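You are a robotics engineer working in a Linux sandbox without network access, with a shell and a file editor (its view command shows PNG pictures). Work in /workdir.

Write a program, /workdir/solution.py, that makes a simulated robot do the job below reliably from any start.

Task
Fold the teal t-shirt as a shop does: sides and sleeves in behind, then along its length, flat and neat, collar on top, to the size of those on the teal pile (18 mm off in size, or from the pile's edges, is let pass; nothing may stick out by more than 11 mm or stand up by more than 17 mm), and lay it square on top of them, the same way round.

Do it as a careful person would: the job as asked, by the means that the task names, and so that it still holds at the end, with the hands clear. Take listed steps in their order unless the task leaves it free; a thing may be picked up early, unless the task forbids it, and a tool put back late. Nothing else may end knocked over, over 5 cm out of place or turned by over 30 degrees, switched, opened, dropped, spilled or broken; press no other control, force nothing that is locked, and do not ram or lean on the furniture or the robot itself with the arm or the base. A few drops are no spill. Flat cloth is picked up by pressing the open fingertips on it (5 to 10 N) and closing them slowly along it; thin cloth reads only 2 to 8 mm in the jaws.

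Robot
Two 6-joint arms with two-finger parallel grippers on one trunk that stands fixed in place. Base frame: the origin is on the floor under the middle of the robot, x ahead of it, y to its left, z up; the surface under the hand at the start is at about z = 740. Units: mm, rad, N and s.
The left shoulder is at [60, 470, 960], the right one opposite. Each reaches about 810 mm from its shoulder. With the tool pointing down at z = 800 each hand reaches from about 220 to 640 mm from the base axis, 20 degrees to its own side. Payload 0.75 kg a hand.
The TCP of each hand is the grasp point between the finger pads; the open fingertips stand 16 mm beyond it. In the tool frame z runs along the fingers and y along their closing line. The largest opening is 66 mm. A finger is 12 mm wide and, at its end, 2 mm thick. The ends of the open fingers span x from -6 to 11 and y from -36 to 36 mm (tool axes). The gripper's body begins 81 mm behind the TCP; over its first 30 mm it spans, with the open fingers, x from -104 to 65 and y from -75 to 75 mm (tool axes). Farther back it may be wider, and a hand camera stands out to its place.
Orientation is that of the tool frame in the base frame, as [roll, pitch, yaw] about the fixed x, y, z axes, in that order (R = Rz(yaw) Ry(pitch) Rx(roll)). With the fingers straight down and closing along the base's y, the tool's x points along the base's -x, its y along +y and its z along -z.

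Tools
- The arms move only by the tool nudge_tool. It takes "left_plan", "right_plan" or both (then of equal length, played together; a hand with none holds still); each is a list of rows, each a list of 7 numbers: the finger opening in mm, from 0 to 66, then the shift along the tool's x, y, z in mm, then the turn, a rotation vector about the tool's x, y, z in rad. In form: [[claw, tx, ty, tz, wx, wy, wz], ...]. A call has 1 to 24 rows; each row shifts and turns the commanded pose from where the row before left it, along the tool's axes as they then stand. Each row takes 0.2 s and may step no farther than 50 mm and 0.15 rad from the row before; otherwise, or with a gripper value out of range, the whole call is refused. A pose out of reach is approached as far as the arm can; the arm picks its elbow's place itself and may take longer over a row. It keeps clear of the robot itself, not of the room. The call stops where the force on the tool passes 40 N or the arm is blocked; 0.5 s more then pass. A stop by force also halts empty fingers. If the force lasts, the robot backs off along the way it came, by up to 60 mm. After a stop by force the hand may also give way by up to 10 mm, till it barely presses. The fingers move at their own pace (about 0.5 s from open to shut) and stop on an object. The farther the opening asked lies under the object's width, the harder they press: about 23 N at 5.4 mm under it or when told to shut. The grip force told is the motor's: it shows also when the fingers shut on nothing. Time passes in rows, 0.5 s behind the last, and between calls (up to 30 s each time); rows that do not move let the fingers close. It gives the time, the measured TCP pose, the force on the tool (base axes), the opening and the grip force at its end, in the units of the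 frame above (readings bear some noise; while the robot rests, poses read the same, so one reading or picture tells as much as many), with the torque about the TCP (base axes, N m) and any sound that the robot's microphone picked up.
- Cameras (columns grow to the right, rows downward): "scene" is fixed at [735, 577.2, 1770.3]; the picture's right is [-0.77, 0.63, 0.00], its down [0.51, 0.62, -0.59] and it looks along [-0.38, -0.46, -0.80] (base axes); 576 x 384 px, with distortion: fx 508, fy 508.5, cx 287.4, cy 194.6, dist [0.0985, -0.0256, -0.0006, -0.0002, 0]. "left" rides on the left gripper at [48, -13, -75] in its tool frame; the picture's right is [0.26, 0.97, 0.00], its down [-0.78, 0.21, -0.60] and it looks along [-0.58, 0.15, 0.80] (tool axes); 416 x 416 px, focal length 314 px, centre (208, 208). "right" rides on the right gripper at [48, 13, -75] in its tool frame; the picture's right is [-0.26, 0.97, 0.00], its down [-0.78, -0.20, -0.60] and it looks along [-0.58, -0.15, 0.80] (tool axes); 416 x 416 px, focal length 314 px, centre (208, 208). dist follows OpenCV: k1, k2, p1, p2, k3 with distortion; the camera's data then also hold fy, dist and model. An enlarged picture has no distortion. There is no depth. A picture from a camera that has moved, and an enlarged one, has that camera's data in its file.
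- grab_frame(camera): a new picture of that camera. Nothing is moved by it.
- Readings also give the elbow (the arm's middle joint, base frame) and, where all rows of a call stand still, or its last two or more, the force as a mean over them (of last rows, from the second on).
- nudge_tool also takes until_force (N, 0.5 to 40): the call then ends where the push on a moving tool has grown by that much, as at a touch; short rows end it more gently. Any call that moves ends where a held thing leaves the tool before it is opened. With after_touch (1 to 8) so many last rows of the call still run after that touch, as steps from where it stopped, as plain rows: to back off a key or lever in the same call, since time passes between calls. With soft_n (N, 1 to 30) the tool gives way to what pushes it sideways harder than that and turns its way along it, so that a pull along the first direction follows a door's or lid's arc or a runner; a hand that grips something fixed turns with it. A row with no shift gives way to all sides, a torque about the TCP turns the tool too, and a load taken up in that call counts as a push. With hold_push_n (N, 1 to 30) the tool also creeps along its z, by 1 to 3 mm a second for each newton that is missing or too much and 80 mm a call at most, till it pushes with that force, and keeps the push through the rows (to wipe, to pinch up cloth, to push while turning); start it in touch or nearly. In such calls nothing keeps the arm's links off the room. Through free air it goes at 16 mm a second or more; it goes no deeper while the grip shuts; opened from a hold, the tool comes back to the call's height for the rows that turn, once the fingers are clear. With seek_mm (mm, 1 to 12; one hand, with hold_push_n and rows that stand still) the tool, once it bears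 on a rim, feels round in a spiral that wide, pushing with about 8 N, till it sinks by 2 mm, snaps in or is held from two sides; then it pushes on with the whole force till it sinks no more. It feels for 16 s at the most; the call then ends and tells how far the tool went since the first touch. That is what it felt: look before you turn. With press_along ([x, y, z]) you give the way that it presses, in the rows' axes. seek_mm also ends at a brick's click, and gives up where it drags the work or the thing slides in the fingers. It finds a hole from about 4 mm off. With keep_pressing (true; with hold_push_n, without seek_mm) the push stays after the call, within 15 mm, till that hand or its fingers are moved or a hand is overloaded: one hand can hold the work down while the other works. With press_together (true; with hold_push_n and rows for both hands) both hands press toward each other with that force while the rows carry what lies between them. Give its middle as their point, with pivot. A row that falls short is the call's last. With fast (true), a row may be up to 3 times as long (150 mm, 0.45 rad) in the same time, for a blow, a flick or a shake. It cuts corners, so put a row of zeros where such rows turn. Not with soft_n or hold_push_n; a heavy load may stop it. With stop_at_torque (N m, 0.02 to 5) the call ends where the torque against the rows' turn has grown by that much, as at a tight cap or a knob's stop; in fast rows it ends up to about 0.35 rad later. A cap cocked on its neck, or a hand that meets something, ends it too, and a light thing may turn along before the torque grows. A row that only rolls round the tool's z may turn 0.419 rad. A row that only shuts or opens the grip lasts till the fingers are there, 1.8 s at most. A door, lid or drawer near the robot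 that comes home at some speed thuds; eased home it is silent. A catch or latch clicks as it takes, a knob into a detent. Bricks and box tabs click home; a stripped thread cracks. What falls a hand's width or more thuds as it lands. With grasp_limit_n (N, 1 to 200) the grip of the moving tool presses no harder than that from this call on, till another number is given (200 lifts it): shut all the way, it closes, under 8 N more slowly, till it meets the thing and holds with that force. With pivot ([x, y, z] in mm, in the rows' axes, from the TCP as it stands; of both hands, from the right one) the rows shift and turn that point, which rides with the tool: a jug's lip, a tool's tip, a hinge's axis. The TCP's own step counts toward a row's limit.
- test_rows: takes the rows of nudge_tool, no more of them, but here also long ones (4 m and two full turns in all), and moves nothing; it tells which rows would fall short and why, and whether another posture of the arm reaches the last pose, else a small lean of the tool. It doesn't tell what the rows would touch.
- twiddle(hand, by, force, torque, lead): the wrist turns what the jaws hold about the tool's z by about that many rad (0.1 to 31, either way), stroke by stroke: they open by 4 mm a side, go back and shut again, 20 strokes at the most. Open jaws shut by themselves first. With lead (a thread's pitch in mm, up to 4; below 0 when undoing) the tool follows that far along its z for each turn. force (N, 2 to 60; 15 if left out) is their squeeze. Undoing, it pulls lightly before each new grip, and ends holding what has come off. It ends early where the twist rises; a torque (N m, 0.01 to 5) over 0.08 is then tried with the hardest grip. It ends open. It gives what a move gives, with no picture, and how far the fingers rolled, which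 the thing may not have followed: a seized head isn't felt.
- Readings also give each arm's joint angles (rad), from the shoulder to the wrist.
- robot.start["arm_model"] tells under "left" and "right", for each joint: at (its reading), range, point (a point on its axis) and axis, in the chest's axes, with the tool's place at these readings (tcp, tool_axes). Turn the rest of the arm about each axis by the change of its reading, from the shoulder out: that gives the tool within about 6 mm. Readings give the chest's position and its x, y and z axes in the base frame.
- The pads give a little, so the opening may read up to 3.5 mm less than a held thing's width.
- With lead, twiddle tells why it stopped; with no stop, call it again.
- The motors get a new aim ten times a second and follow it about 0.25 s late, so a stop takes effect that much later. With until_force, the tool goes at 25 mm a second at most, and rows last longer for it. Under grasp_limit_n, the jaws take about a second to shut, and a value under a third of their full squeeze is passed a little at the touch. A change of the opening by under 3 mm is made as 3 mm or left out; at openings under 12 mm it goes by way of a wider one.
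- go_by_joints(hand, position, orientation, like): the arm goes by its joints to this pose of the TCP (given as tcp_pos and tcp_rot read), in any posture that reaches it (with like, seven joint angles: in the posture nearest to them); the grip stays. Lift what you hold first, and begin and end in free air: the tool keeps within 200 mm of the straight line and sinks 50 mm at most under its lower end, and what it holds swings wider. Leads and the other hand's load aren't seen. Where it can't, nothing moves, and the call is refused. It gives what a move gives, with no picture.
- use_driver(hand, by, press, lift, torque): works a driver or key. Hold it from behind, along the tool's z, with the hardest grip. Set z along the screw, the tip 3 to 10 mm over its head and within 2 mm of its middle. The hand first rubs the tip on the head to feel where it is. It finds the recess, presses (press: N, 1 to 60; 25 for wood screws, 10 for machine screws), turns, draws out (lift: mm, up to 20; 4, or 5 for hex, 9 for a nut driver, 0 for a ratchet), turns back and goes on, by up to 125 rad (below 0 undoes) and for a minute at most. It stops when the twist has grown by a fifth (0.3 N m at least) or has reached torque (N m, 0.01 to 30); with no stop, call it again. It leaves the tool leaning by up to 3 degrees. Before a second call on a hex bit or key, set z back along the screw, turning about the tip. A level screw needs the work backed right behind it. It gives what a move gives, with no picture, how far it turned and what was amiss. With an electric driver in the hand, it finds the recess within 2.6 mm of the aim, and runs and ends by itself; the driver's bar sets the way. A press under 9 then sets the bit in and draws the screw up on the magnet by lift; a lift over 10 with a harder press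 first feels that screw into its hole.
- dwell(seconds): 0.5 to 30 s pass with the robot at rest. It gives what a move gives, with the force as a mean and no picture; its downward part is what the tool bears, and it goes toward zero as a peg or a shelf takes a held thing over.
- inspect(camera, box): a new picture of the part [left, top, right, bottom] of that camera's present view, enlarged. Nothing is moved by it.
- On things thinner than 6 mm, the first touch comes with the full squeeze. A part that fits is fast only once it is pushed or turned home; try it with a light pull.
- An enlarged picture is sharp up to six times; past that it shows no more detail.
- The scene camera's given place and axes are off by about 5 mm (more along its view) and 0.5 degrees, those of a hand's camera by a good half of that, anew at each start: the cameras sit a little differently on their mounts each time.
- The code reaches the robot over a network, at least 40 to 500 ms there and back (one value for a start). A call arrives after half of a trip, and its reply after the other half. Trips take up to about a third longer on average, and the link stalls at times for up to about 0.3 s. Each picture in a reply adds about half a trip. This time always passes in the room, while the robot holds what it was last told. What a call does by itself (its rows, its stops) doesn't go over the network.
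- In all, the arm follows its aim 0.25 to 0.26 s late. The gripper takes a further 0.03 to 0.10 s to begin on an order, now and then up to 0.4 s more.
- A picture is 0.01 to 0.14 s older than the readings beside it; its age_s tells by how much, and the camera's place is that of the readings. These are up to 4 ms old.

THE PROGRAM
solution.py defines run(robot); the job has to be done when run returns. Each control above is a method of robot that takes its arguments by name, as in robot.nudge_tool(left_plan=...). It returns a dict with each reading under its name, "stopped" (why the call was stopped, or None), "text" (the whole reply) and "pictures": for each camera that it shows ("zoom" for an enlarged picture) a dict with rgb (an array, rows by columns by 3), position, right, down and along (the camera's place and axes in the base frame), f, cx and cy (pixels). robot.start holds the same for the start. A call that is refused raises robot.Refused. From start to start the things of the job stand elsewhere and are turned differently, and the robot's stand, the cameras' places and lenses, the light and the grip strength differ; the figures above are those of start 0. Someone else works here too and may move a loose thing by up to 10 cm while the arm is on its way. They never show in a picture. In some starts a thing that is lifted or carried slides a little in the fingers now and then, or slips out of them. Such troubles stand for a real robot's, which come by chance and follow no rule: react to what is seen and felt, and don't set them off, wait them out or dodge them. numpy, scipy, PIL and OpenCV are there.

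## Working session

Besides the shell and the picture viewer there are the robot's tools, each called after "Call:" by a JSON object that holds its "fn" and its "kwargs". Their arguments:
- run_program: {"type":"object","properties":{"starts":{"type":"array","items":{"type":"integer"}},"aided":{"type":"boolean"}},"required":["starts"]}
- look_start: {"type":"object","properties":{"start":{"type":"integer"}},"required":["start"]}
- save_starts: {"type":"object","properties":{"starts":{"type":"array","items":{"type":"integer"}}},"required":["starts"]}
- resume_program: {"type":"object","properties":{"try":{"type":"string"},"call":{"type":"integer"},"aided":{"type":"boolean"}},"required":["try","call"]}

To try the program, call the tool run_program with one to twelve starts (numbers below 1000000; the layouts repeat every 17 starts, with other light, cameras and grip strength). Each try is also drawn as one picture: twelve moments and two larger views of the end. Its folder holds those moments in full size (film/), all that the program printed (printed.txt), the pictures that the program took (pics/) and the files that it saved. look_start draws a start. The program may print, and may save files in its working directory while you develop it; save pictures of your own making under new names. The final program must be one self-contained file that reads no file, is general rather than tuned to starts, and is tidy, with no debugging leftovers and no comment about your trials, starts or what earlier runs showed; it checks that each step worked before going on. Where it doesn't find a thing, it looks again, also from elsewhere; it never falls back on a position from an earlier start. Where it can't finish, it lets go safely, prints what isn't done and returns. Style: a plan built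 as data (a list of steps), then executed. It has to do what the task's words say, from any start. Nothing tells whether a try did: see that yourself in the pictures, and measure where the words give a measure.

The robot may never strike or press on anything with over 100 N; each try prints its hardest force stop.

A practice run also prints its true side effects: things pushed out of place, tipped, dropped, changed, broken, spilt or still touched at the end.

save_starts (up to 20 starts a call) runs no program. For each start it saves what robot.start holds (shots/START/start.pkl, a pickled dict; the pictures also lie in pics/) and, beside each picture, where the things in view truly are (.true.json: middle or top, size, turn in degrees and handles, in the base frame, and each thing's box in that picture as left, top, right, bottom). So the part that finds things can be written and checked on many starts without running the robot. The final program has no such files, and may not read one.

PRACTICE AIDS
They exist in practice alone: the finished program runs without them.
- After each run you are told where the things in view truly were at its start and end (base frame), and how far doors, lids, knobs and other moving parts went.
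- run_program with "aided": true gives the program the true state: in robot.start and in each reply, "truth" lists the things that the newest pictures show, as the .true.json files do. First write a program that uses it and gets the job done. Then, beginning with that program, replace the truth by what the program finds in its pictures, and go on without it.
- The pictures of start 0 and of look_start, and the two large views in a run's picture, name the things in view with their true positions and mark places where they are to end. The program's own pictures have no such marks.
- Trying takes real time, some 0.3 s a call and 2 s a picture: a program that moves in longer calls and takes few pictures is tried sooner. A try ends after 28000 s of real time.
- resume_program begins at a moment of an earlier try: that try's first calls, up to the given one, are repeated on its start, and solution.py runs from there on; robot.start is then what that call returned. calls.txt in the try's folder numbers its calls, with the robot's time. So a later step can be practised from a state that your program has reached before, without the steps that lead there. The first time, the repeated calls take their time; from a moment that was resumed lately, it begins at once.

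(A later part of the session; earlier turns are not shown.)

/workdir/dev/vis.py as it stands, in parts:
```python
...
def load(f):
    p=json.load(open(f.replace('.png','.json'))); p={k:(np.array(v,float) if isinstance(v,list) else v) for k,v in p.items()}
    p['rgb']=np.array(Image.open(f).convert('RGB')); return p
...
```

View /workdir/start0/pics/000_scene.png

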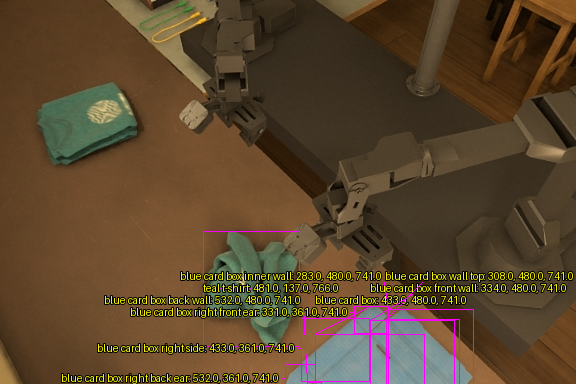

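View /workdir/runs/007_start13/film.png

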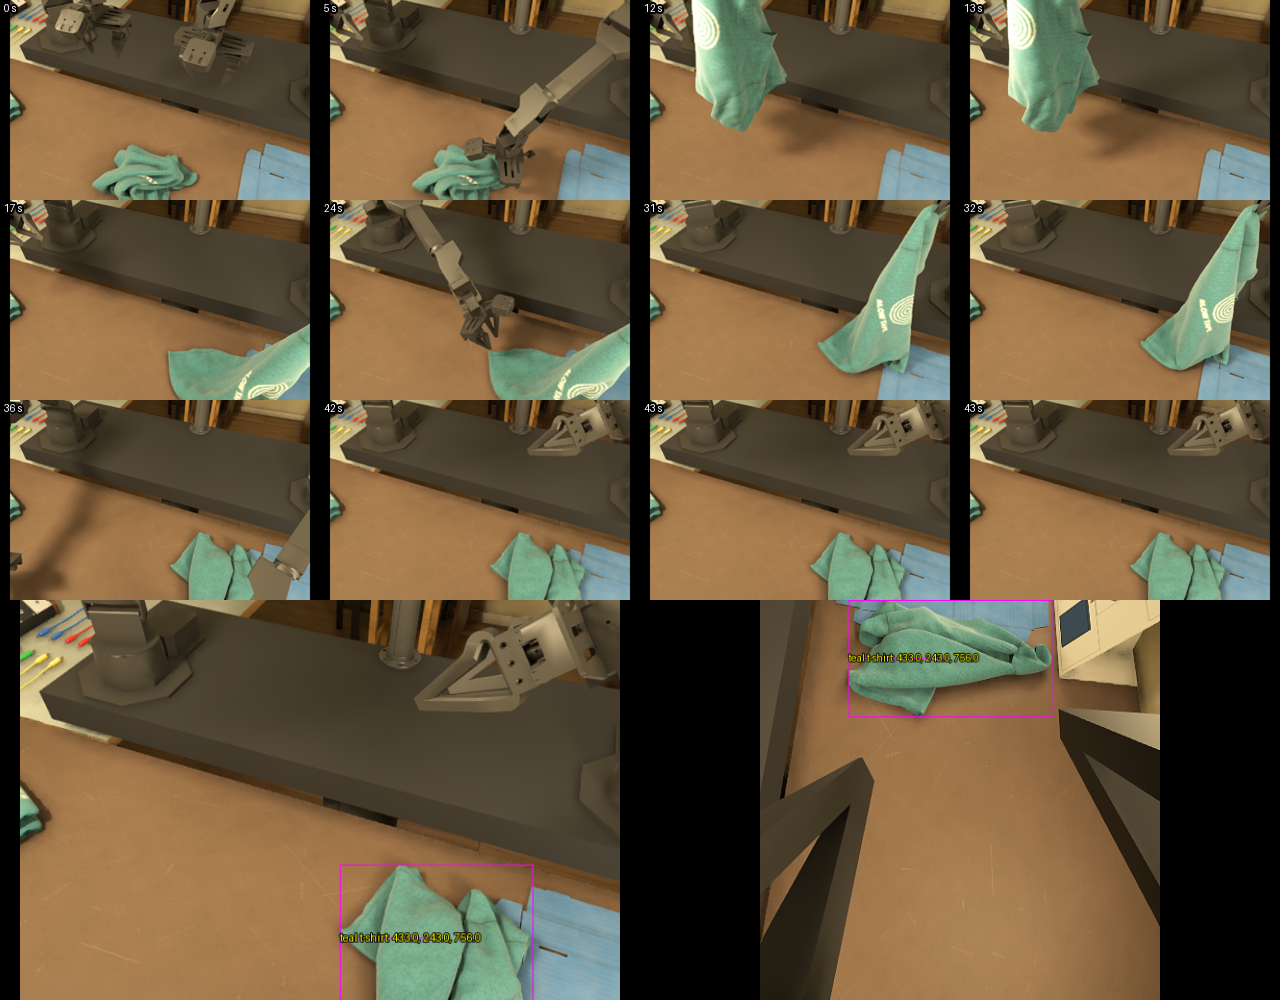

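```bash
cd /workdir && cut -c1-420 runs/004_start0/calls.txt | head -20; echo; cut -c1-300 runs/004_start0/printed.txt | head -60; cat dev/e3.py; cut -c1-220 runs/006_start0/log.txt
```

```text
1 2.2 s nudge_tool
2 4.6 s nudge_tool
3 6.0 s nudge_tool
4 7.4 s nudge_tool
5 12.0 s nudge_tool
6 12.1 s grab_frame
7 12.3 s grab_frame
8 13.9 s nudge_tool
9 14.0 s grab_frame
10 14.2 s grab_frame
11 18.1 s nudge_tool
12 19.7 s nudge_tool
13 19.8 s grab_frame
14 19.9 s grab_frame
15 22.0 s nudge_tool
16 22.1 s grab_frame

move t 2.2  | r [ 301. -327. 1002.] err [0.7 2.8 2. ] 0.6d F [2.6, 0.7, 1.2] gap 66.0 gf 0.0
over t 4.6  | l [524. 257. 827.] err [-2.3  2.3 -0.9] 0.6d F [-4.2, 2.1, 0.4] gap 49.9 gf 0.1
near t 6.0  | l [530. 254. 772.] err [ 3.4 -0.8  5.5] 0.8d F [1.3, 0.1, 0.5] gap 49.9 gf 0.1
press t 7.4  | l [530. 254. 759.] err [ 3.5 -0.9 -6.9] 0.8d F [0.0, 0.7, 2.7] gap 50.2 gf 0.0
close t 12.0  | l [529. 253. 759.] err [ 2.4 -1.  -7.1] 0.4d F [-2.5, 1.2, 7.5] gap 2.9 gf 22.9
  TRUTH {'own_corners': [[422.0, 136.0, 745.0], [464.0, 170.0, 742.0], [478.0, 102.0, 741.0], [541.0, 269.0, 754.0]], 'neck': [533.0, 158.0, 742.0], 'lies_open': 0.2, 'top_z': 820.0}
move t 13.9  | l [524. 253. 885.] err [ -5.2  -0.1 -23.5] 1.8d F [0.3, -0.1, -1.3] gap 2.9 gf 23.1
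  TRUTH {'own_corners': [[422.0, 137.0, 745.0], [464.0, 170.0, 742.0], [478.0, 102.0, 741.0], [536.0, 270.0, 881.0]], 'neck': [524.0, 169.0, 743.0], 'lies_open': 0.21, 'top_z': 888.0}
move t 18.1  | l [ 461.  117. 1387.] err [ -8.9  -3.4 -12.9] 0.7d F [-2.9, 3.1, -5.0] gap 2.9 gf 23.0
move t 19.7  | l [ 461.  116. 1388.] err [ -8.7  -3.8 -12.2] 0.7d F [-3.5, 2.8, -6.2] gap 2.9 gf 23.0
  TRUTH {'own_corners': [[454.0, 107.0, 982.0], [531.0, 90.0, 819.0], [418.0, 82.0, 870.0], [473.0, 102.0, 1394.0]], 'neck': [501.0, 32.0, 1128.0], 'lies_open': 0.13, 'top_z': 1394.0}
move t 22.0  | r [ 279. -333. 1050.] err [-0.6 -3.1  0.5] 0.6d F [1.8, 0.6, 0.6] gap 66.0 gf 0.1
def best_frame(h,p,y,tilts=(0,0.2,0.35,0.5,0.65,0.8)):
    """closing direction y (horizontal), leaning as little as reach allows"""
    best=None
    for tilt in tilts:
        for sy in (1,-1):
            for sl in (1,-1):
                yy=unit(y)*sy; z=np.cross(yy,[0,0,1.])*sl*np.sin(tilt)+np.array([0,0,-np.cos(tilt)]); R=frame(z,yy)
                if tilt>0.3 and R[2,0]>0: continue
                q=ik(h,np.array([p[0],p[1],742])-z*16,R); q2=ik(h,np.array([p[0],p[1],742])-z*16+[0,0,100],R)
                if q is None or q2 is None or q[2]<0.35 or margin(h,np.array([p[0],p[1],742])-z*16,R)<0.1: continue
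                if best is None or abs(q[5])<best[0]: best=(abs(q[5]),R)
        if best: return best[1]
def run(robot):
    b=Bot(robot); t=b.shirt(); L=layout(t); log('layout',L)
    var={0:(0,0),9:(0,1.4),8:(0,-1.4),2:(1,0),11:(1,1.4),13:(1,-1.4)}[L]
    c=np.array(t['own_corners'][3]); ctr=np.array(t['centre'])
    d=unit((c-ctr)*[1,1,0]); p=c-d*22
    R=best_frame('left',p,np.cross([0,0,1],d) if var[0]==0 else d)
    lk=look_pose('right',np.array([380,-330,1200.]),[420,-100,740],hdir(-1.57))
    swing(b,{'right':lk,'left':(np.array([p[0],p[1],900]),R,50)})
    b.pinch('left',p,R,width=50)
    b.move({'left':(b.pos('left')+[-20,-60,150],)},step=45)
    q=np.array([400,-60,1370.])
    swing(b,{'left':(q,tilted('left',q,1.5,var[1]))})
    b.move({'left':(None,)},n=4)
    b.tell()
    b.move({'left':([400,-60,1330],)},n=2)
    q=np.array([400,380,1000.])
    b.move({'left':(q,tilted('left',[400,100,0],0.9,var[1]))},step=35)
    b.tell()
    swing(b,{'right':look_pose('right',np.array([380,-120,1150.]),[400,-30,740],hdir(-1.57))})
    b.pic('right')
    swing(b,{'right':look_pose('right',np.array([380,-100,1000.]),[400,-30,740],hdir(-1.57))})
    b.pic('right')
layout 0
swing t 3.4  | r [ 388. -288. 1119.] err [ 1.3 -2.7 -3.1] 0.6d F [2.5, -0.1, 0.4] gap 66.0 gf 0.1 | l [525. 256. 900.] err [-0.9  3.5  0.4] 1.0d F [-4.0, 2.3, -0.6] gap 50.2 gf 0.1
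over t 4.4  | l [531. 252. 835.] err [ 5.3 -0.6  7.4] 0.8d F [0.3, -0.4, 2.1] gap 50.2 gf 0.0
near t 5.8  | l [531. 251. 772.] err [ 5.2 -1.4  6.4] 0.6d F [0.4, -0.4, 0.7] gap 50.2 gf 0.0
press t 7.0  | l [530. 251. 762.] err [ 4.  -1.4 -3.5] 0.5d F [0.3, -0.9, 0.4] gap 50.2 gf 0.1
close t 9.7  | l [532. 250. 758.] err [ 6.3 -2.6 -7.7] 1.1d F [-2.3, 1.2, 9.7] gap 3.1 gf 15.6
move t 11.2  | l [511. 189. 903.] err [-1.  -0.5 -5.5] 1.9d F [0.0, -0.1, -1.7] gap 2.9 gf 15.6
swing t 14.8  | l [ 401.  -74. 1346.] err [  1.  -14.3 -23.6] 3.3d F [0.9, -0.6, -1.3] gap 2.9 gf 15.3
move t 16.2  | l [ 399.  -71. 1357.] err [ -0.8 -10.6 -13.1] 1.9d F [0.8, -0.9, -1.7] gap 2.9 gf 15.1
  TRUTH {'own_corners': [[394.0, -142.0, 974.0], [376.0, -57.0, 813.0], [450.0, -122.0, 871.0], [407.0, -81.0, 1322.0]], 'neck': [436.0, -28.0, 1130.0], 'lies_open': 0.12, 'top_z': 1361.0}
move t 17.4  | l [ 400.  -71. 1320.] err [ -0.4 -10.9  -9.6] 1.8d F [3.1, -5.3, 2.4] gap 2.9 gf 15.1
move t 21.2  | l [ 402.  380. 1009.] err [1.7 0.3 9.4] 0.8d F [0.7, 0.1, 1.4] gap 2.9 gf 15.8
  TRUTH {'own_corners': [[417.0, 127.0, 752.0], [400.0, -10.0, 742.0], [457.0, 31.0, 741.0], [394.0, 374.0, 974.0]], 'neck': [425.0, 287.0, 763.0], 'lies_open': 0.3, 'top_z': 1005.0}
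swing t 23.0  | r [ 376. -101. 1064.] err [-7.5 -4.8  1.1] 0.8d F [-1.9, -1.8, -0.4] gap 66.0 gf 0.1
swing t 24.6  | r [389. -72. 925.] err [ 2.9 -0.3  9.8] 0.8d F [0.7, 0.8, 1.4] gap 66.0 gf 0.1
```

```bash
cd /workdir && mkdir -p d2 && cat > d2/a_kin.py <<'EOF'
import numpy as np
import cv2
from scipy import ndimage, optimize
from scipy.spatial.transform import Rotation

HANDS = ('left', 'right')
UP = np.array([0., 0., 1.])
TABLE = 740.
SHOULDER = {'left': np.array([60., 470., 960.]), 'right': np.array([60., -470., 960.])}
UPPER_ARM, FOREARM, WRIST, BEND = 305.85, 300., 199.7, 0.196
LIMITS = np.array([[-3.05, 3.05], [-1.81, 1.22], [0.035, 3.1], [-3.05, 3.05], [-1.83, 2.19], [-3.05, 3.05]])
FINGERTIP = 16.
CAMERA = {'left': (np.array([48., -13., -75.]), np.array([[.26, .97, 0.], [-.78, .21, -.6], [-.58, .15, .8]]).T),
          'right': (np.array([48., 13., -75.]), np.array([[-.26, .97, 0.], [-.78, -.2, -.6], [-.58, -.15, .8]]).T)}


def unit(v):
    v = np.asarray(v, float)
    return v / max(np.linalg.norm(v), 1e-9)


def way(angle):
    return np.array([np.cos(angle), np.sin(angle)])


def angle_of(v):
    return float(np.arctan2(v[1], v[0]))


def across(v):
    return np.array([-v[1], v[0]])


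def wrap(angle):
    return (angle + np.pi) % (2 * np.pi) - np.pi


def turn(vector):
    return Rotation.from_rotvec(vector).as_matrix()


def at(xy, height):
    return np.array([xy[0], xy[1], TABLE + height])


def azimuth(hand, p):
    return angle_of(np.asarray(p[:2]) - SHOULDER[hand][:2])


def pose(p, lean=(0., 0.), yaw=0.):
    """A tool pose as six numbers: its place, the way its fingers lean from straight down, and its yaw."""
    return np.array([*p, *lean, yaw], float)


def axes(q):
    return turn([q[4], -q[3], 0.]) @ turn([0., 0., q[5]]) @ np.diag([-1., 1., -1.])


def pose_of(hand, p, rot):
    z = rot[:, 2]
    lean = unit(z[:2]) * np.arccos(np.clip(-z[2], -1, 1))
    y = turn([lean[1], -lean[0], 0.]).T @ rot[:, 1]
    ahead = azimuth(hand, p - WRIST * z)
    return pose(p, lean, ahead + wrap(angle_of(y) - np.pi / 2 - ahead))


def joints(hand, q):
    """The arm's joint angles at a pose, or None beyond its reach."""
    rot = axes(q)
    w = q[:3] - rot[:, 2] * WRIST - SHOULDER[hand]
    d = np.linalg.norm(w)
    if not 60 < d < UPPER_ARM + FOREARM - 0.5:
        return None
    rise = np.arctan2(w[2], np.hypot(w[0], w[1]))
    upper = rise + np.arccos((UPPER_ARM ** 2 + d * d - FOREARM ** 2) / (2 * UPPER_ARM * d))
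    fore = rise - np.arccos((FOREARM ** 2 + d * d - UPPER_ARM ** 2) / (2 * FOREARM * d))
    m = (turn([0., 0., angle_of(w)]) @ turn([0., -fore, 0.])).T @ rot @ np.array([[0, 0, -1.], [0, 1, 0], [1, 0, 0]])
    wrist = np.arctan2(m[1, 0], -m[2, 0]), np.arccos(np.clip(m[0, 0], -1, 1)), np.arctan2(m[0, 1], m[0, 2])
    return np.array([angle_of(w), np.pi / 2 - upper - BEND, upper + BEND - fore, *wrist])


def reaches(hand, q, spare=0.):
    j = joints(hand, q)
    return j is not None and j[2] > 0.42 + spare and np.minimum(j - LIMITS[:, 0], LIMITS[:, 1] - j).min() > 0.08


def within_reach(hand, q):
    """The pose, leaning outward as far as the arm needs to get there."""
    outward = way(azimuth(hand, q))
    for extra in np.arange(0., 2.2, 0.02):
        leaning = pose(q[:3], q[3:5] + extra * outward, q[5])
        if reaches(hand, leaning):
            return leaning
    return q


def looking(hand, eye, target, down):
    """The pose that puts a hand's camera at eye, looking at target, with the picture's bottom toward down."""
    along = unit(np.asarray(target, float) - eye)
    down = np.append(down, 0.)
    down = unit(down - along * (down @ along))
    u, _, v = np.linalg.svd(CAMERA[hand][1])
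    rot = np.column_stack([np.cross(down, along), down, along]) @ (u @ v).T
    return pose_of(hand, np.asarray(eye, float) - rot @ CAMERA[hand][0], rot)


def pinch_pose(hand, xy, line, height=0., yaw_near=None, lean_along=None):
    """Fingertips level at xy, closing across line, leaning along it as little as reach allows."""
    ahead = azimuth(hand, xy)
    near = ahead if yaw_near is None else yaw_near
    yaws = sorted((ahead + wrap(angle_of(line) + k * np.pi - ahead) for k in (0, 1)), key=lambda a: abs(a - near))
    for tilt in np.arange(0., 0.9, 0.05):
        for yaw in yaws:
            for lean in (tilt, -tilt) if tilt < 0.56 else (tilt,):
                q = pose(at(xy, height), way(yaw) * lean, yaw)
                q[:3] -= FINGERTIP * axes(q)[:, 2]
                if reaches(hand, q, 0.08) and reaches(hand, q + pose([0, 0, 50])) and reaches(hand, q + pose([0, 0, -20])):
                    return q
    return None


EOF
cat > d2/b_arms.py <<'EOF'
class Trouble(Exception):
    """A step did not have its effect."""


class Arms:
    """Moves the hands along poses in the base frame and keeps track of the commanded ones."""

    def __init__(self, robot):
        self.robot, self.reading = robot, robot.start
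        self.aim = {h: self.measured(h) for h in HANDS}
        self.gap = {h: 66. if self.reading[h + '_finger_gap'] > 15 else 0. for h in HANDS}

    def measured(self, hand):
        rot = Rotation.from_euler('xyz', self.reading[hand + '_tcp_rot']).as_matrix()
        return pose_of(hand, np.array(self.reading[hand + '_tcp_pos'], float), rot)

    def holds(self, hand):
        return self.gap[hand] == 0 and self.reading[hand + '_finger_gap'] > 0.5

    def play(self, tracks, **options):
        """Plays equally long lists of (pose, gap), one for each hand named."""
        count, done, short = len(next(iter(tracks.values()))), 0, 0
        while done < count:
            size, plans = min(24, count - done), {}
            for hand, track in tracks.items():
                before, rows = self.aim[hand], []
                for q, gap in track[done:done + size]:
                    rot = axes(before)
                    rows.append([float(v) for v in (gap, *(rot.T @ (q - before)[:3]),
                                                    *Rotation.from_matrix(rot.T @ axes(q)).as_rotvec())])
                    before = q
                plans[hand + '_plan'] = rows
            self.reading = self.robot.nudge_tool(**plans, **options)
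            off = [max(apart(self.measured(h), track[done + k][0]) for h, track in tracks.items()) for k in range(size)]
            last = size - 1 if off[-1] < 60 else int(np.argmin(off))
            for hand, track in tracks.items():
                self.aim[hand], self.gap[hand] = track[done + last][0].copy(), track[done + last][1]
            note_move(self, tracks, off[-1])  # DEV
            if self.reading['stopped']:
                self.aim.update({h: self.measured(h) for h in tracks})
                raise Trouble('a hand was stopped: %s' % self.reading['stopped'])
            short += off[-1] >= 60
            if short > 2:
                self.aim.update({h: self.measured(h) for h in tracks})
                raise Trouble('a hand fell short')
            done += last + 1

    def move(self, step=45., gaps=None, rest=0, **paths):
        """Takes the hands together through lists of poses; gaps are set on the way."""
        gaps = {h: (gaps or {}).get(h, self.gap[h]) for h in paths}
        paths = {h: [self.aim[h]] + list(np.atleast_2d(p)) for h, p in paths.items()}
        tracks = {h: [] for h in paths}
        for leg in range(len(next(iter(paths.values()))) - 1):
            ends = {h: (p[leg], p[leg + 1]) for h, p in paths.items()}
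            count = max(1, int(max(max(np.linalg.norm((b - a)[:3]) / step, np.linalg.norm((b - a)[3:]) / 0.14)
                                   for a, b in ends.values()) + 0.999))
            for k in range(1, count + 1):
                pairs = {h: (tracks[h][-1][0] if tracks[h] else self.aim[h], within_reach(h, a + (b - a) * k / count))
                         for h, (a, b) in ends.items()}
                parts = max(1, int(max(np.linalg.norm((b - a)[3:]) for a, b in pairs.values()) / 0.145 + 0.999))
                for hand, (a, b) in pairs.items():
                    tracks[hand] += [(a + (b - a) * i / parts, gaps[hand]) for i in range(1, parts + 1)]
        self.play({h: track + track[-1:] * rest for h, track in tracks.items()})

    def raised(self, hand, height):
        return self.aim[hand] + pose([0, 0, height])

    def pinch(self, hand, q, width=44., push=7.):
        """Presses the open fingertips on the cloth under pose q and closes them along it."""
        self.move(gaps={hand: width}, step=35., **{hand: [q + pose([0, 0, 60]), q + pose([0, 0, 12])]})
        miss = q - self.measured(hand)
        goal = self.aim[hand] + pose([miss[0], miss[1], miss[2] + 3])
        track = [(goal, width)] * 3 + [(goal, width * k / 6) for k in range(5, -1, -1)]
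        self.play({hand: track}, hold_push_n=push, press_along=[float(v) for v in axes(goal).T @ -UP])
        self.aim[hand][2] = self.measured(hand)[2] - 10
        log('   pinch miss', (self.measured(hand) - q).round(2), self.reading['text'].split('chest axes')[-1][60:400].replace('\n', ' | '))  # DEV


def apart(a, b):
    return np.linalg.norm((a - b)[:3]) + 200 * Rotation.from_matrix(axes(a).T @ axes(b)).magnitude()


EOF
cat > d2/dev.py <<'EOF'
import pickle, time
def log(*a):
    with open('log.txt','a') as f: print(*a,file=f)
CENTRES=[(481,137),(368,-62),(354,35),(353,-45),(352,-45),(439,-117),(393,-25),(523,88),(456,96),(423,118),(534,77),(432,64),(552,118),(475,42),(473,42),(490,-160),(544,92)]
BOX=[(433,480),(333,380),(333,480),(333,380),(333,380),(383,330),(383,330),(433,530),(433,430),(433,480),(433,530),(433,480),(433,480),(383,430),(383,430),(433,280),(433,480)]
def layout(t): return int(np.argmin(np.linalg.norm(np.array(CENTRES)-t['centre'][:2],axis=1)))
def note_move(s,tracks,off):
    r=s.reading
    log(' t',r['time_s'],r['stopped'] or '','SHORT' if off>=60 else '',*[f"| {h[0]} {s.measured(h)[:3].round(0)} {s.measured(h)[3:].round(2)} err {(s.measured(h)-s.aim[h])[:3].round(0)} Fz {r[h+'_ft_force'][2]} gap {r[h+'_finger_gap']}" for h in tracks])
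def shirt_of(r):
    for t in r.get('truth') or []:
        if t['name']=='teal t-shirt': return t
def tell(robot,cams=('scene','left','right')):
    for c in cams:
        t=shirt_of(robot.grab_frame(camera=c))
        if t:
            log('  TRUTH',{k:t[k] for k in t if k not in ('name','box','handles')}); return t
EOF
cat > d2/e5.py <<'EOF'
def over(a,hand,q,gap=44.):
    a.move(gaps={hand:gap},**{hand:q+pose([0,0,max(60,min(140,a.aim[hand][2]-q[2]))])})
def hp(hand,p,yaw=None,tilt=0.4):
    az=azimuth(hand,p); return pose(p,way(az)*tilt,az if yaw is None else yaw)
def run(robot):
    a=Arms(robot); t=shirt_of(robot.start); L=layout(t); log('layout',L)
    lay1,lay2={0:(1,1),9:(1,-1),2:(-1,1),11:(-1,-1),13:(1,1),8:(-1,-1)}[L]
    dx=(BOX[L][0]-333)*0.7
    c=np.array(t['own_corners'][3][:2]); d=unit(c-t['centre'][:2]); q=pinch_pose('left',c-d*18,d)
    park=looking('right',np.array([380,-330,1100.]),[420,-100,740],way(-1.57))
    a.move(gaps={'left':44},left=q+pose([0,0,120]),right=park)
    a.pinch('left',q)
    a.move(left=[a.raised('left',150)+pose([-20,-60,0]),hp('left',[400,-30,1200]),hp('left',[400,-70,1365])],rest=2)
    a.move(left=[hp('left',[400,-70,1325]),hp('left',[400,150,1170]),hp('left',[400,380,1000])],step=38)
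    a.move(right=looking('right',np.array([380,-120,1080.]),[400,0,740],way(-1.57)))
    t=tell(robot,('right',))
    c=np.array(t['own_corners'][2][:2]); d=unit(c-a.aim['left'][:2]); q=pinch_pose('right',c-d*18,d)
    over(a,'right',q); a.pinch('right',q)
    w=235; cy=110
    x0,x1=(250+dx*0.5,610+dx) if lay1>0 else (590,240)
    two=lambda x,z,w=w:dict(left=hp('left',[x,cy+w,z]),right=hp('right',[x,cy-w,z]))
    def path(*ps): return {h:[p[h] for p in ps] for h in HANDS}
    xm=(x0+x1)/2
    a.move(rest=2,**path(dict(left=hp('left',[400,350,1100]),right=a.raised('right',150)),two(xm,1230),two(x0,1200)))
    tell(robot,('scene',))
    a.move(step=38,**path(two(x0,1150),two(x0+(x1-x0)*0.45,1040),two(x1,800 if lay1>0 else 860)))
    a.move(gaps={'left':66},left=a.aim['left'],rest=1)
    a.move(left=[a.raised('left',120),looking('left',np.array([380,220,1200.]),[420,80,740],way(1.57))])
    t=tell(robot,('left','scene')); robot.grab_frame(camera='scene')
    oc=np.array(t['own_corners'])[:,:2]
    c=oc[1]; d=unit(unit(oc[1]-oc[0])+unit(oc[1]+oc[0]-oc[2]-oc[3])); q=pinch_pose('left',c-d*28,d)
    if q is None: q=pinch_pose('left',c-d*28,way(azimuth('left',c)))
    over(a,'left',q); a.pinch('left',q,width=40)
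    cy=-60; w=178
    x0,x1=(240+dx*0.5,630+dx) if lay2>0 else (620,240)
    side=lambda x,z:dict(left=hp('left',[x-(0 if z>900 else 0),cy+w,z-60]),right=hp('right',[x,cy-w,z+45]))
    a.move(rest=2,**path({h:a.raised(h,150) for h in HANDS},side(380,1250),side(x0 if lay2>0 else 540,1270)))
    tell(robot,('scene',))
    end=dict(left=hp('left',[x1,cy+w,775]),right=hp('right',[x1+100,cy-w,775])) if lay2>0 else dict(left=hp('left',[x1+40,cy+w,775]),right=hp('right',[x1,cy-w,850]))
    a.move(step=38,**path(side(x0,1210),side(x0+(x1-x0)*0.45,1080),end))
    a.move(gaps={'left':66,'right':66},rest=1,**a.aim)
    a.move(left=[a.raised('left',120),looking('left',np.array([420,180,1230.]),[450,30,740],way(1.57))],right=[a.raised('right',120),looking('right',np.array([420,-260,1250.]),[450,-130,740],way(-1.57))])
    tell(robot,('left',)); tell(robot,('right',)); robot.grab_frame(camera='scene')
EOF
cat > mock.py <<'EOF'
"""kinematic dry run: checks row limits and reach"""
import sys, pickle, numpy as np, importlib, os
from scipy.spatial.transform import Rotation as Rot
class Mock:
    class Refused(Exception): pass
    def __init__(s,start,sol,truths):
        s.start=pickle.load(open(f'/workdir/shots/{start}/start.pkl','rb')); s.sol=sol; s.truths=truths; s.t=0
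        import json,glob
        tr=[]
        for f in glob.glob(f'/workdir/shots/{start}/pics/*.true.json'):
            j=json.load(open(f)); tr+= j if isinstance(j,list) else j.get('things',[])
        s.start['truth']=tr
        s.p={h:(np.array(s.start[h+'_tcp_pos'],float),Rot.from_euler('xyz',s.start[h+'_tcp_rot']).as_matrix()) for h in ('left','right')}; s.g={'left':66,'right':66}; s.j={}
    def reading(s):
        r={'time_s':round(s.t,1),'stopped':None,'text':'','pictures':{}}
        for h,(p,R) in s.p.items():
            r[h+'_tcp_pos']=list(p); r[h+'_tcp_rot']=list(Rot.from_matrix(R).as_euler('xyz')); r[h+'_ft_force']=[0,0,0]; r[h+'_finger_gap']=max(2.7,s.g[h])
        return r
    def nudge_tool(s,left_plan=None,right_plan=None,**kw):
        for h,pl in (('left',left_plan),('right',right_plan)):
            if pl is None: continue
            assert 1<=len(pl)<=24; n=len(pl)
            for r in pl:
                assert np.linalg.norm(r[1:4])<=50 and np.linalg.norm(r[4:])<=0.15 and 0<=r[0]<=66,r
                p,R=s.p[h]; s.p[h]=(p+R@r[1:4],R@Rot.from_rotvec(r[4:]).as_matrix()); s.g[h]=r[0]
                q=s.sol.pose_of(h,*s.p[h]); j=s.sol.joints(h,q)
                if not s.sol.reaches(h,q,-0.15): print('  UNREACH t',round(s.t,1),h,q.round(2),None if j is None else j.round(2))
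                elif h in s.j and np.abs(j-s.j[h]).max()>0.5: print('  JUMP t',round(s.t,1),h,q.round(2),s.j[h].round(2),j.round(2))
                if j is not None: s.j[h]=j
        s.t+=0.2*n+0.7
        return s.reading()
    def grab_frame(s,camera):
        t=s.truths.pop(0) if len(s.truths)>1 else s.truths[0]
        return {'truth':[dict(name='teal t-shirt',**t)],'pictures':{}}
EOF
./mk.sh d2/a_kin.py d2/b_arms.py d2/dev.py d2/e5.py; cat mk.sh; mkdir -p /tmp/m && cd /tmp/m && cat > t.py <<'EOF'
import sys; sys.path.insert(0,'/workdir')
import solution, mock, os
for st,l1 in ((0,1),(9,1),(2,-1),(11,-1)):
    if os.path.exists('log.txt'): os.remove('log.txt')
    T1=dict(own_corners=[[417,127,752],[400,-10,742],[457,31,741],[394,374,974]])
    T2=dict(own_corners=[[290,275,741],[290,-55,741],[670,-130,741],[670,350,741]]) if l1>0 else dict(own_corners=[[570,275,741],[570,-55,741],[240,-130,741],[240,350,741]])
    m=mock.Mock(st,solution,[T1,T1,T2,T2]); print(st); solution.run(m); print(m.t)
EOF
python3 t.py
```

```text
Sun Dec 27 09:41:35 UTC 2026
#!/bin/bash
cd /workdir; cat "$@" > solution.py; python3 -m py_compile solution.py && date
0
  UNREACH t 7.5 left [ 4.35820e+02  4.54100e+01  1.10967e+03  1.90000e-01 -2.70000e-01
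 -1.30000e+00] None
  UNREACH t 7.5 left [ 4.29850e+02  3.28400e+01  1.12639e+03  2.30000e-01 -3.20000e-01
 -1.24000e+00] None
  UNREACH t 7.5 left [ 4.23880e+02  2.02700e+01  1.14311e+03  2.80000e-01 -3.80000e-01
 -1.19000e+00] None
  UNREACH t 7.5 left [ 4.17910e+02  7.70000e+00  1.15983e+03  3.20000e-01 -4.50000e-01
 -1.14000e+00] None
  UNREACH t 7.5 left [ 4.05970e+02 -1.74300e+01  1.19328e+03  4.00000e-01 -5.80000e-01
 -1.03000e+00] None
  UNREACH t 7.5 left [ 4.00e+02 -3.00e+01  1.21e+03  4.40e-01 -6.50e-01 -9.70e-01] None
  UNREACH t 7.5 left [ 4.00000e+02 -3.50000e+01  1.23062e+03  4.90000e-01 -7.20000e-01
 -9.80000e-01] None
  UNREACH t 7.5 left [ 4.00000e+02 -4.00000e+01  1.25125e+03  5.30000e-01 -8.00000e-01
 -9.80000e-01] None
  UNREACH t 7.5 left [ 4.00000e+02 -5.50000e+01  1.31312e+03  6.70000e-01 -1.03000e+00
 -1.00000e+00] None
  UNREACH t 7.5 left [ 4.00000e+02 -6.00000e+01  1.33375e+03  7.10000e-01 -1.11000e+00
 -1.00000e+00] None
  UNREACH t 7.5 left [ 4.00000e+02 -6.50000e+01  1.35438e+03  7.70000e-01 -1.21000e+00
 -1.00000e+00] None
  UNREACH t 13.0 left [ 4.000e+02 -7.000e+01  1.375e+03  8.200e-01 -1.300e+00 -1.010e+00] None
  UNREACH t 13.0 left [ 4.000e+02 -7.000e+01  1.375e+03  8.200e-01 -1.300e+00 -1.010e+00] None
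  UNREACH t 13.0 left [ 4.000e+02 -7.000e+01  1.375e+03  8.200e-01 -1.300e+00 -1.010e+00] None
  UNREACH t 14.3 left [ 4.00000e+02 -7.00000e+01  1.37056e+03  8.10000e-01 -1.28000e+00
 -1.01000e+00] None
  UNREACH t 14.3 left [ 4.00000e+02 -7.00000e+01  1.36611e+03  8.00000e-01 -1.27000e+00
 -1.01000e+00] None
  UNREACH t 14.3 left [ 4.00000e+02 -7.00000e+01  1.36167e+03  7.90000e-01 -1.25000e+00
 -1.01000e+00] None
  UNREACH t 14.3 left [ 4.00000e+02 -7.00000e+01  1.35722e+03  7.70000e-01 -1.23000e+00
 -1.01000e+00] None
  UNREACH t 14.3 left [ 4.00000e+02 -7.00000e+01  1.35278e+03  7.70000e-01 -1.22000e+00
 -1.01000e+00] None
  UNREACH t 14.3 left [ 4.00000e+02 -7.00000e+01  1.34833e+03  7.60000e-01 -1.20000e+00
 -1.01000e+00] None
  UNREACH t 14.3 left [ 4.00000e+02 -7.00000e+01  1.34389e+03  7.40000e-01 -1.18000e+00
 -1.01000e+00] None
  UNREACH t 14.3 left [ 4.00000e+02 -7.00000e+01  1.33944e+03  7.40000e-01 -1.17000e+00
 -1.01000e+00] None
  UNREACH t 14.3 left [ 4.000e+02 -7.000e+01  1.335e+03  7.200e-01 -1.150e+00 -1.010e+00] None
  UNREACH t 14.3 left [ 4.00000e+02 -5.62500e+01  1.32531e+03  6.90000e-01 -1.07000e+00
 -9.90000e-01] None
  UNREACH t 14.3 left [ 4.00000e+02 -4.25000e+01  1.31562e+03  6.70000e-01 -1.00000e+00
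 -9.80000e-01] None
  UNREACH t 14.3 left [ 4.00000e+02 -2.87500e+01  1.30594e+03  6.30000e-01 -9.20000e-01
 -9.60000e-01] None
  UNREACH t 14.3 left [ 4.00000e+02 -1.50000e+01  1.29625e+03  6.00000e-01 -8.50000e-01
 -9.50000e-01] None
  UNREACH t 14.3 left [ 4.00000e+02 -1.25000e+00  1.28656e+03  5.60000e-01 -7.70000e-01
 -9.30000e-01] None
  UNREACH t 14.3 left [ 4.00000e+02  1.25000e+01  1.27688e+03  5.30000e-01 -7.00000e-01
 -9.10000e-01] None
  UNREACH t 14.3 left [ 4.00000e+02  2.62500e+01  1.26719e+03  5.00000e-01 -6.40000e-01
 -9.00000e-01] None
  UNREACH t 14.3 left [ 4.0000e+02  4.0000e+01  1.2575e+03  4.6000e-01 -5.7000e-01 -8.8000e-01] None
  UNREACH t 14.3 left [ 4.00000e+02  5.37500e+01  1.24781e+03  4.30000e-01 -5.10000e-01
 -8.70000e-01] None
  UNREACH t 14.3 left [ 4.00000e+02  6.75000e+01  1.23812e+03  3.90000e-01 -4.50000e-01
 -8.50000e-01] None
  UNREACH t 14.3 left [ 4.00000e+02  8.12500e+01  1.22844e+03  3.40000e-01 -3.90000e-01
 -8.30000e-01] None
  UNREACH t 14.3 left [ 4.00000e+02  9.50000e+01  1.21875e+03  3.00000e-01 -3.20000e-01
 -8.20000e-01] None
  JUMP t 14.3 left [ 4.00000e+02  1.22500e+02  1.19937e+03  2.80000e-01 -2.80000e-01
 -7.90000e-01] [-0.99  0.58  0.28  0.    1.15 -0.  ] [-0.8   0.33  0.68  0.    1.73 -0.01]Traceback (most recent call last):
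  File "/tmp/m/t.py", line 7, in <module>
    m=mock.Mock(st,solution,[T1,T1,T2,T2]); print(st); solution.run(m); print(m.t)
                                                       ~~~~~~~~~~~~^^^
  File "/workdir/solution.py", line 238, in run
    over(a,'right',q); a.pinch('right',q)
    ~~~~^^^^^^^^^^^^^
  File "/workdir/solution.py", line 222, in over
    a.move(gaps={hand:gap},**{hand:q+pose([0,0,max(60,min(140,a.aim[hand][2]-q[2]))])})
                                                                             ~^^^
TypeError: 'NoneType' object is not subscriptable
```

```bash
cd /tmp/m && cat log.txt | cut -c1-200; python3 -c "
import sys; sys.path.insert(0,'/workdir')
from solution import *
np.set_printoptions(suppress=True,precision=2)
d=unit([57,-349]); c=np.array([457,31])-d*18
print(pinch_pose('right',c,d))
for t in (0.3,0.5,0.7):
    yaw=angle_of(-d); q=pose(at(c,0),way(yaw)*t,yaw); q[:3]-=16*axes(q)[:,2]; print(q,joints('right',q))
"
```

```text
layout 0
 t 3.5   | l [527. 256. 876.] [ 0.   -0.   -1.94] err [ 0. -0.  0.] Fz 0 gap 44.0 | r [ 388. -278. 1027.] [ 0.05  1.21 -1.24] err [0. 0. 0.] Fz 0 gap 66.0
 t 5.0   | l [527. 256. 768.] [ 0.   -0.   -1.94] err [ 0. -0.  0.] Fz 0 gap 44.0
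 t 7.5   | l [527. 256. 759.] [ 0.   -0.   -1.94] err [ 0. -0.  0.] Fz 0 gap 2.7
   pinch miss [ 0. -0.  3.  0.  0.  0.] 
 t 13.0   | l [ 400.  -65. 1354.] [ 0.77 -1.21 -1.  ] err [-0.  0. 10.] Fz 0 gap 2.7
 t 14.3   | l [ 400.  -70. 1375.] [ 0.82 -1.3  -1.01] err [-0.  0. 10.] Fz 0 gap 2.7
 t 19.8   | l [ 400.  179. 1159.] [ 0.3  -0.25 -0.69] err [-0.  0. 10.] Fz 0 gap 2.7
 t 21.9   | l [ 400.  380. 1010.] [ 0.39 -0.1  -0.26] err [-0. -0. 10.] Fz 0 gap 2.7
 t 23.6   | r [385. -85. 997.] [ 0.04  0.98 -1.28] err [0. 0. 0.] Fz 0 gap 66.0
  TRUTH {'own_corners': [[417, 127, 752], [400, -10, 742], [457, 31, 741], [394, 374, 974]]}
None
[454.86  44.1  755.29  -0.05   0.3    1.73] None
[455.34  41.19 754.04  -0.08   0.49   1.73] [ 0.79  1.17  0.71  0.48  1.   -1.15]
[455.76  38.59 752.24  -0.11   0.69   1.73] [ 0.74  1.12  0.91  0.79  0.86 -1.45]
```

```bash
cd /workdir && python3 - <<'EOF'
s=open('d2/a_kin.py').read()
s=s.replace("LIMITS = np.array([[-3.05, 3.05], [-1.81, 1.22], [0.035, 3.1], [-3.05, 3.05], [-1.83, 2.19], [-3.05, 3.05]])","LIMITS = np.array([[-2.95, 2.95], [-1.7, 1.21], [0.55, 3.], [-2.95, 2.95], [-1.7, 2.1], [-2.95, 2.95]])")
s=s.replace("""def reaches(hand, q, spare=0.):
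    j = joints(hand, q)
    return j is not None and j[2] > 0.42 + spare and np.minimum(j - LIMITS[:, 0], LIMITS[:, 1] - j).min() > 0.08""","""def reaches(hand, q):
    j = joints(hand, q)
    return j is not None and np.minimum(j - LIMITS[:, 0], LIMITS[:, 1] - j).min() > 0""")
s=s.replace("if reaches(hand, q, 0.08) and reaches(hand, q + pose([0, 0, 50])) and reaches(hand, q + pose([0, 0, -20])):","if reaches(hand, q + pose([0, 0, 60])) and reaches(hand, q + pose([0, 0, -15])):")
open('d2/a_kin.py','w').write(s)
s=open('mock.py').read()
s=s.replace("if not s.sol.reaches(h,q,-0.15):","if j is None or j[2]<0.3 or j[1]>1.2217 or abs(j[5])>3.05 or j[4]>2.19 or abs(j[3])>3.05:")
s=s.replace("        s.t+=0.2*n+0.7\n        return s.reading()","        s.t+=0.2*n+0.7; r=s.reading()\n        if 'hold_push_n' in kw:\n            h='left' if left_plan else 'right'; s.p[h]=(s.p[h][0]-[0,0,10],s.p[h][1])\n        return r")
s=s.replace("class Mock:","np.set_printoptions(suppress=True,precision=2,linewidth=200)\nclass Mock:")
open('mock.py','w').write(s)
EOF
./mk.sh d2/a_kin.py d2/b_arms.py d2/dev.py d2/e5.py; cd /tmp/m; python3 t.py 2>&1 | cut -c1-200 | head -50
```

```text
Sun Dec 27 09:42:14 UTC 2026
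0
  UNREACH t 63.2 right [ 780.75 -238.    795.19    0.79    0.26    0.32] None
  UNREACH t 63.2 right [ 787.16 -238.    788.46    0.66    0.21    0.31] None
  UNREACH t 68.7 right [ 793.58 -238.    781.73    0.52    0.17    0.31] None
  UNREACH t 68.7 right [ 800.   -238.    775.      0.38    0.12    0.3 ] None
  UNREACH t 69.8 right [ 800.   -238.    775.      0.38    0.12    0.3 ] None
  UNREACH t 69.8 right [ 800.   -238.    775.      0.38    0.12    0.3 ] None
  UNREACH t 70.9 right [ 800.   -238.    815.      0.38    0.12    0.3 ] None
  UNREACH t 70.9 right [ 800.   -238.    821.67    0.51    0.16    0.3 ] None
  UNREACH t 70.9 right [ 800.   -238.    828.33    0.63    0.2     0.3 ] None
  UNREACH t 70.9 right [ 800.   -238.    835.      0.75    0.24    0.3 ] None
  UNREACH t 70.9 right [ 800.   -238.    841.67    0.88    0.28    0.3 ] None
  UNREACH t 70.9 right [ 800.   -238.    848.33    1.      0.31    0.3 ] [ 0.3   1.29  0.41  0.    0.39 -0.  ]
Traceback (most recent call last):
  File "/tmp/m/t.py", line 7, in <module>
    m=mock.Mock(st,solution,[T1,T1,T2,T2]); print(st); solution.run(m); print(m.t)
                                                       ~~~~~~~~~~~~^^^
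  File "/workdir/solution.py", line 262, in run
    a.move(left=[a.raised('left',120),looking('left',np.array([420,180,1230.]),[450,30,740],way(1.57))],right=[a.raised('right',120),looking('right',np.array([420,-260,1250.]),[450,-130,740],way(-1.57
    ~~~~~~^^^^^^^^^^^^^^^^^^^^^^^^^^^^^^^^^^^^^^^^^^^^^^^^^^^^^^^^^^^^^^^^^^^^^^^^^^^^^^^^^^^^^^^^^^^^^^^^^^^^^^^^^^^^^^^^^^^^^^^^^^^^^^^^^^^^^^^^^^^^^^^^^^^^^^^^^^^^^^^^^^^^^^^^^^^^^^^^^^^^^^^^^^^^^^
  File "/workdir/solution.py", line 184, in move
    self.play({h: track + track[-1:] * rest for h, track in tracks.items()})
    ~~~~~~~~~^^^^^^^^^^^^^^^^^^^^^^^^^^^^^^^^^^^^^^^^^^^^^^^^^^^^^^^^^^^^^^^
  File "/workdir/solution.py", line 154, in play
    self.reading = self.robot.nudge_tool(**plans, **options)
                   ~~~~~~~~~~~~~~~~~~~~~^^^^^^^^^^^^^^^^^^^^
  File "/workdir/mock.py", line 25, in nudge_tool
    assert np.linalg.norm(r[1:4])<=50 and np.linalg.norm(r[4:])<=0.15 and 0<=r[0]<=66,r
           ^^^^^^^^^^^^^^^^^^^^^^^^^^^^^^^^^^^^^^^^^^^^^^^^^^^^^^^^^^^^^^^^^^^^^^^^^^
AssertionError: [66.0, 20.898047133442624, 3.013766372783114, -22.41982227373566, 0.0027647649606136623, 0.07987257924429678, 0.12744039323875667]
```

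```bash
cd /workdir && python3 - <<'EOF'
s=open('d2/b_arms.py').read()
s=s.replace("""            count = max(1, int(max(max(np.linalg.norm((b - a)[:3]) / step, np.linalg.norm((b - a)[3:]) / 0.14)
                                   for a, b in ends.values()) + 0.999))""","""            count = 1 + int(max(max(np.linalg.norm((b - a)[:3]) / step, twist(a, b) / 0.125) for a, b in ends.values()))""")
s=s.replace("parts = max(1, int(max(np.linalg.norm((b - a)[3:]) for a, b in pairs.values()) / 0.145 + 0.999))","parts = 1 + int(max(twist(a, b) for a, b in pairs.values()) / 0.145)")
s=s.replace("""def apart(a, b):
    return np.linalg.norm((a - b)[:3]) + 200 * Rotation.from_matrix(axes(a).T @ axes(b)).magnitude()
""","""def twist(a, b):
    return 20 * Rotation.from_matrix(axes(a).T @ axes(a + (b - a) / 20)).magnitude()


def apart(a, b):
    return np.linalg.norm((a - b)[:3]) + 200 * Rotation.from_matrix(axes(a).T @ axes(b)).magnitude()
""")
open('d2/b_arms.py','w').write(s)
s=open('d2/e5.py').read()
s=s.replace("x0,x1=(240+dx*0.5,630+dx) if lay2>0","x0,x1=(240+dx*0.5,625) if lay2>0")
open('d2/e5.py','w').write(s)
EOF
./mk.sh d2/a_kin.py d2/b_arms.py d2/dev.py d2/e5.py; cd /tmp/m; python3 t.py 2>&1 | cut -c1-200 | head -50
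```

```text
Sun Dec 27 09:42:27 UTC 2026
0
76.60000000000001
9
78.3
2
72.5
11
74.5
```

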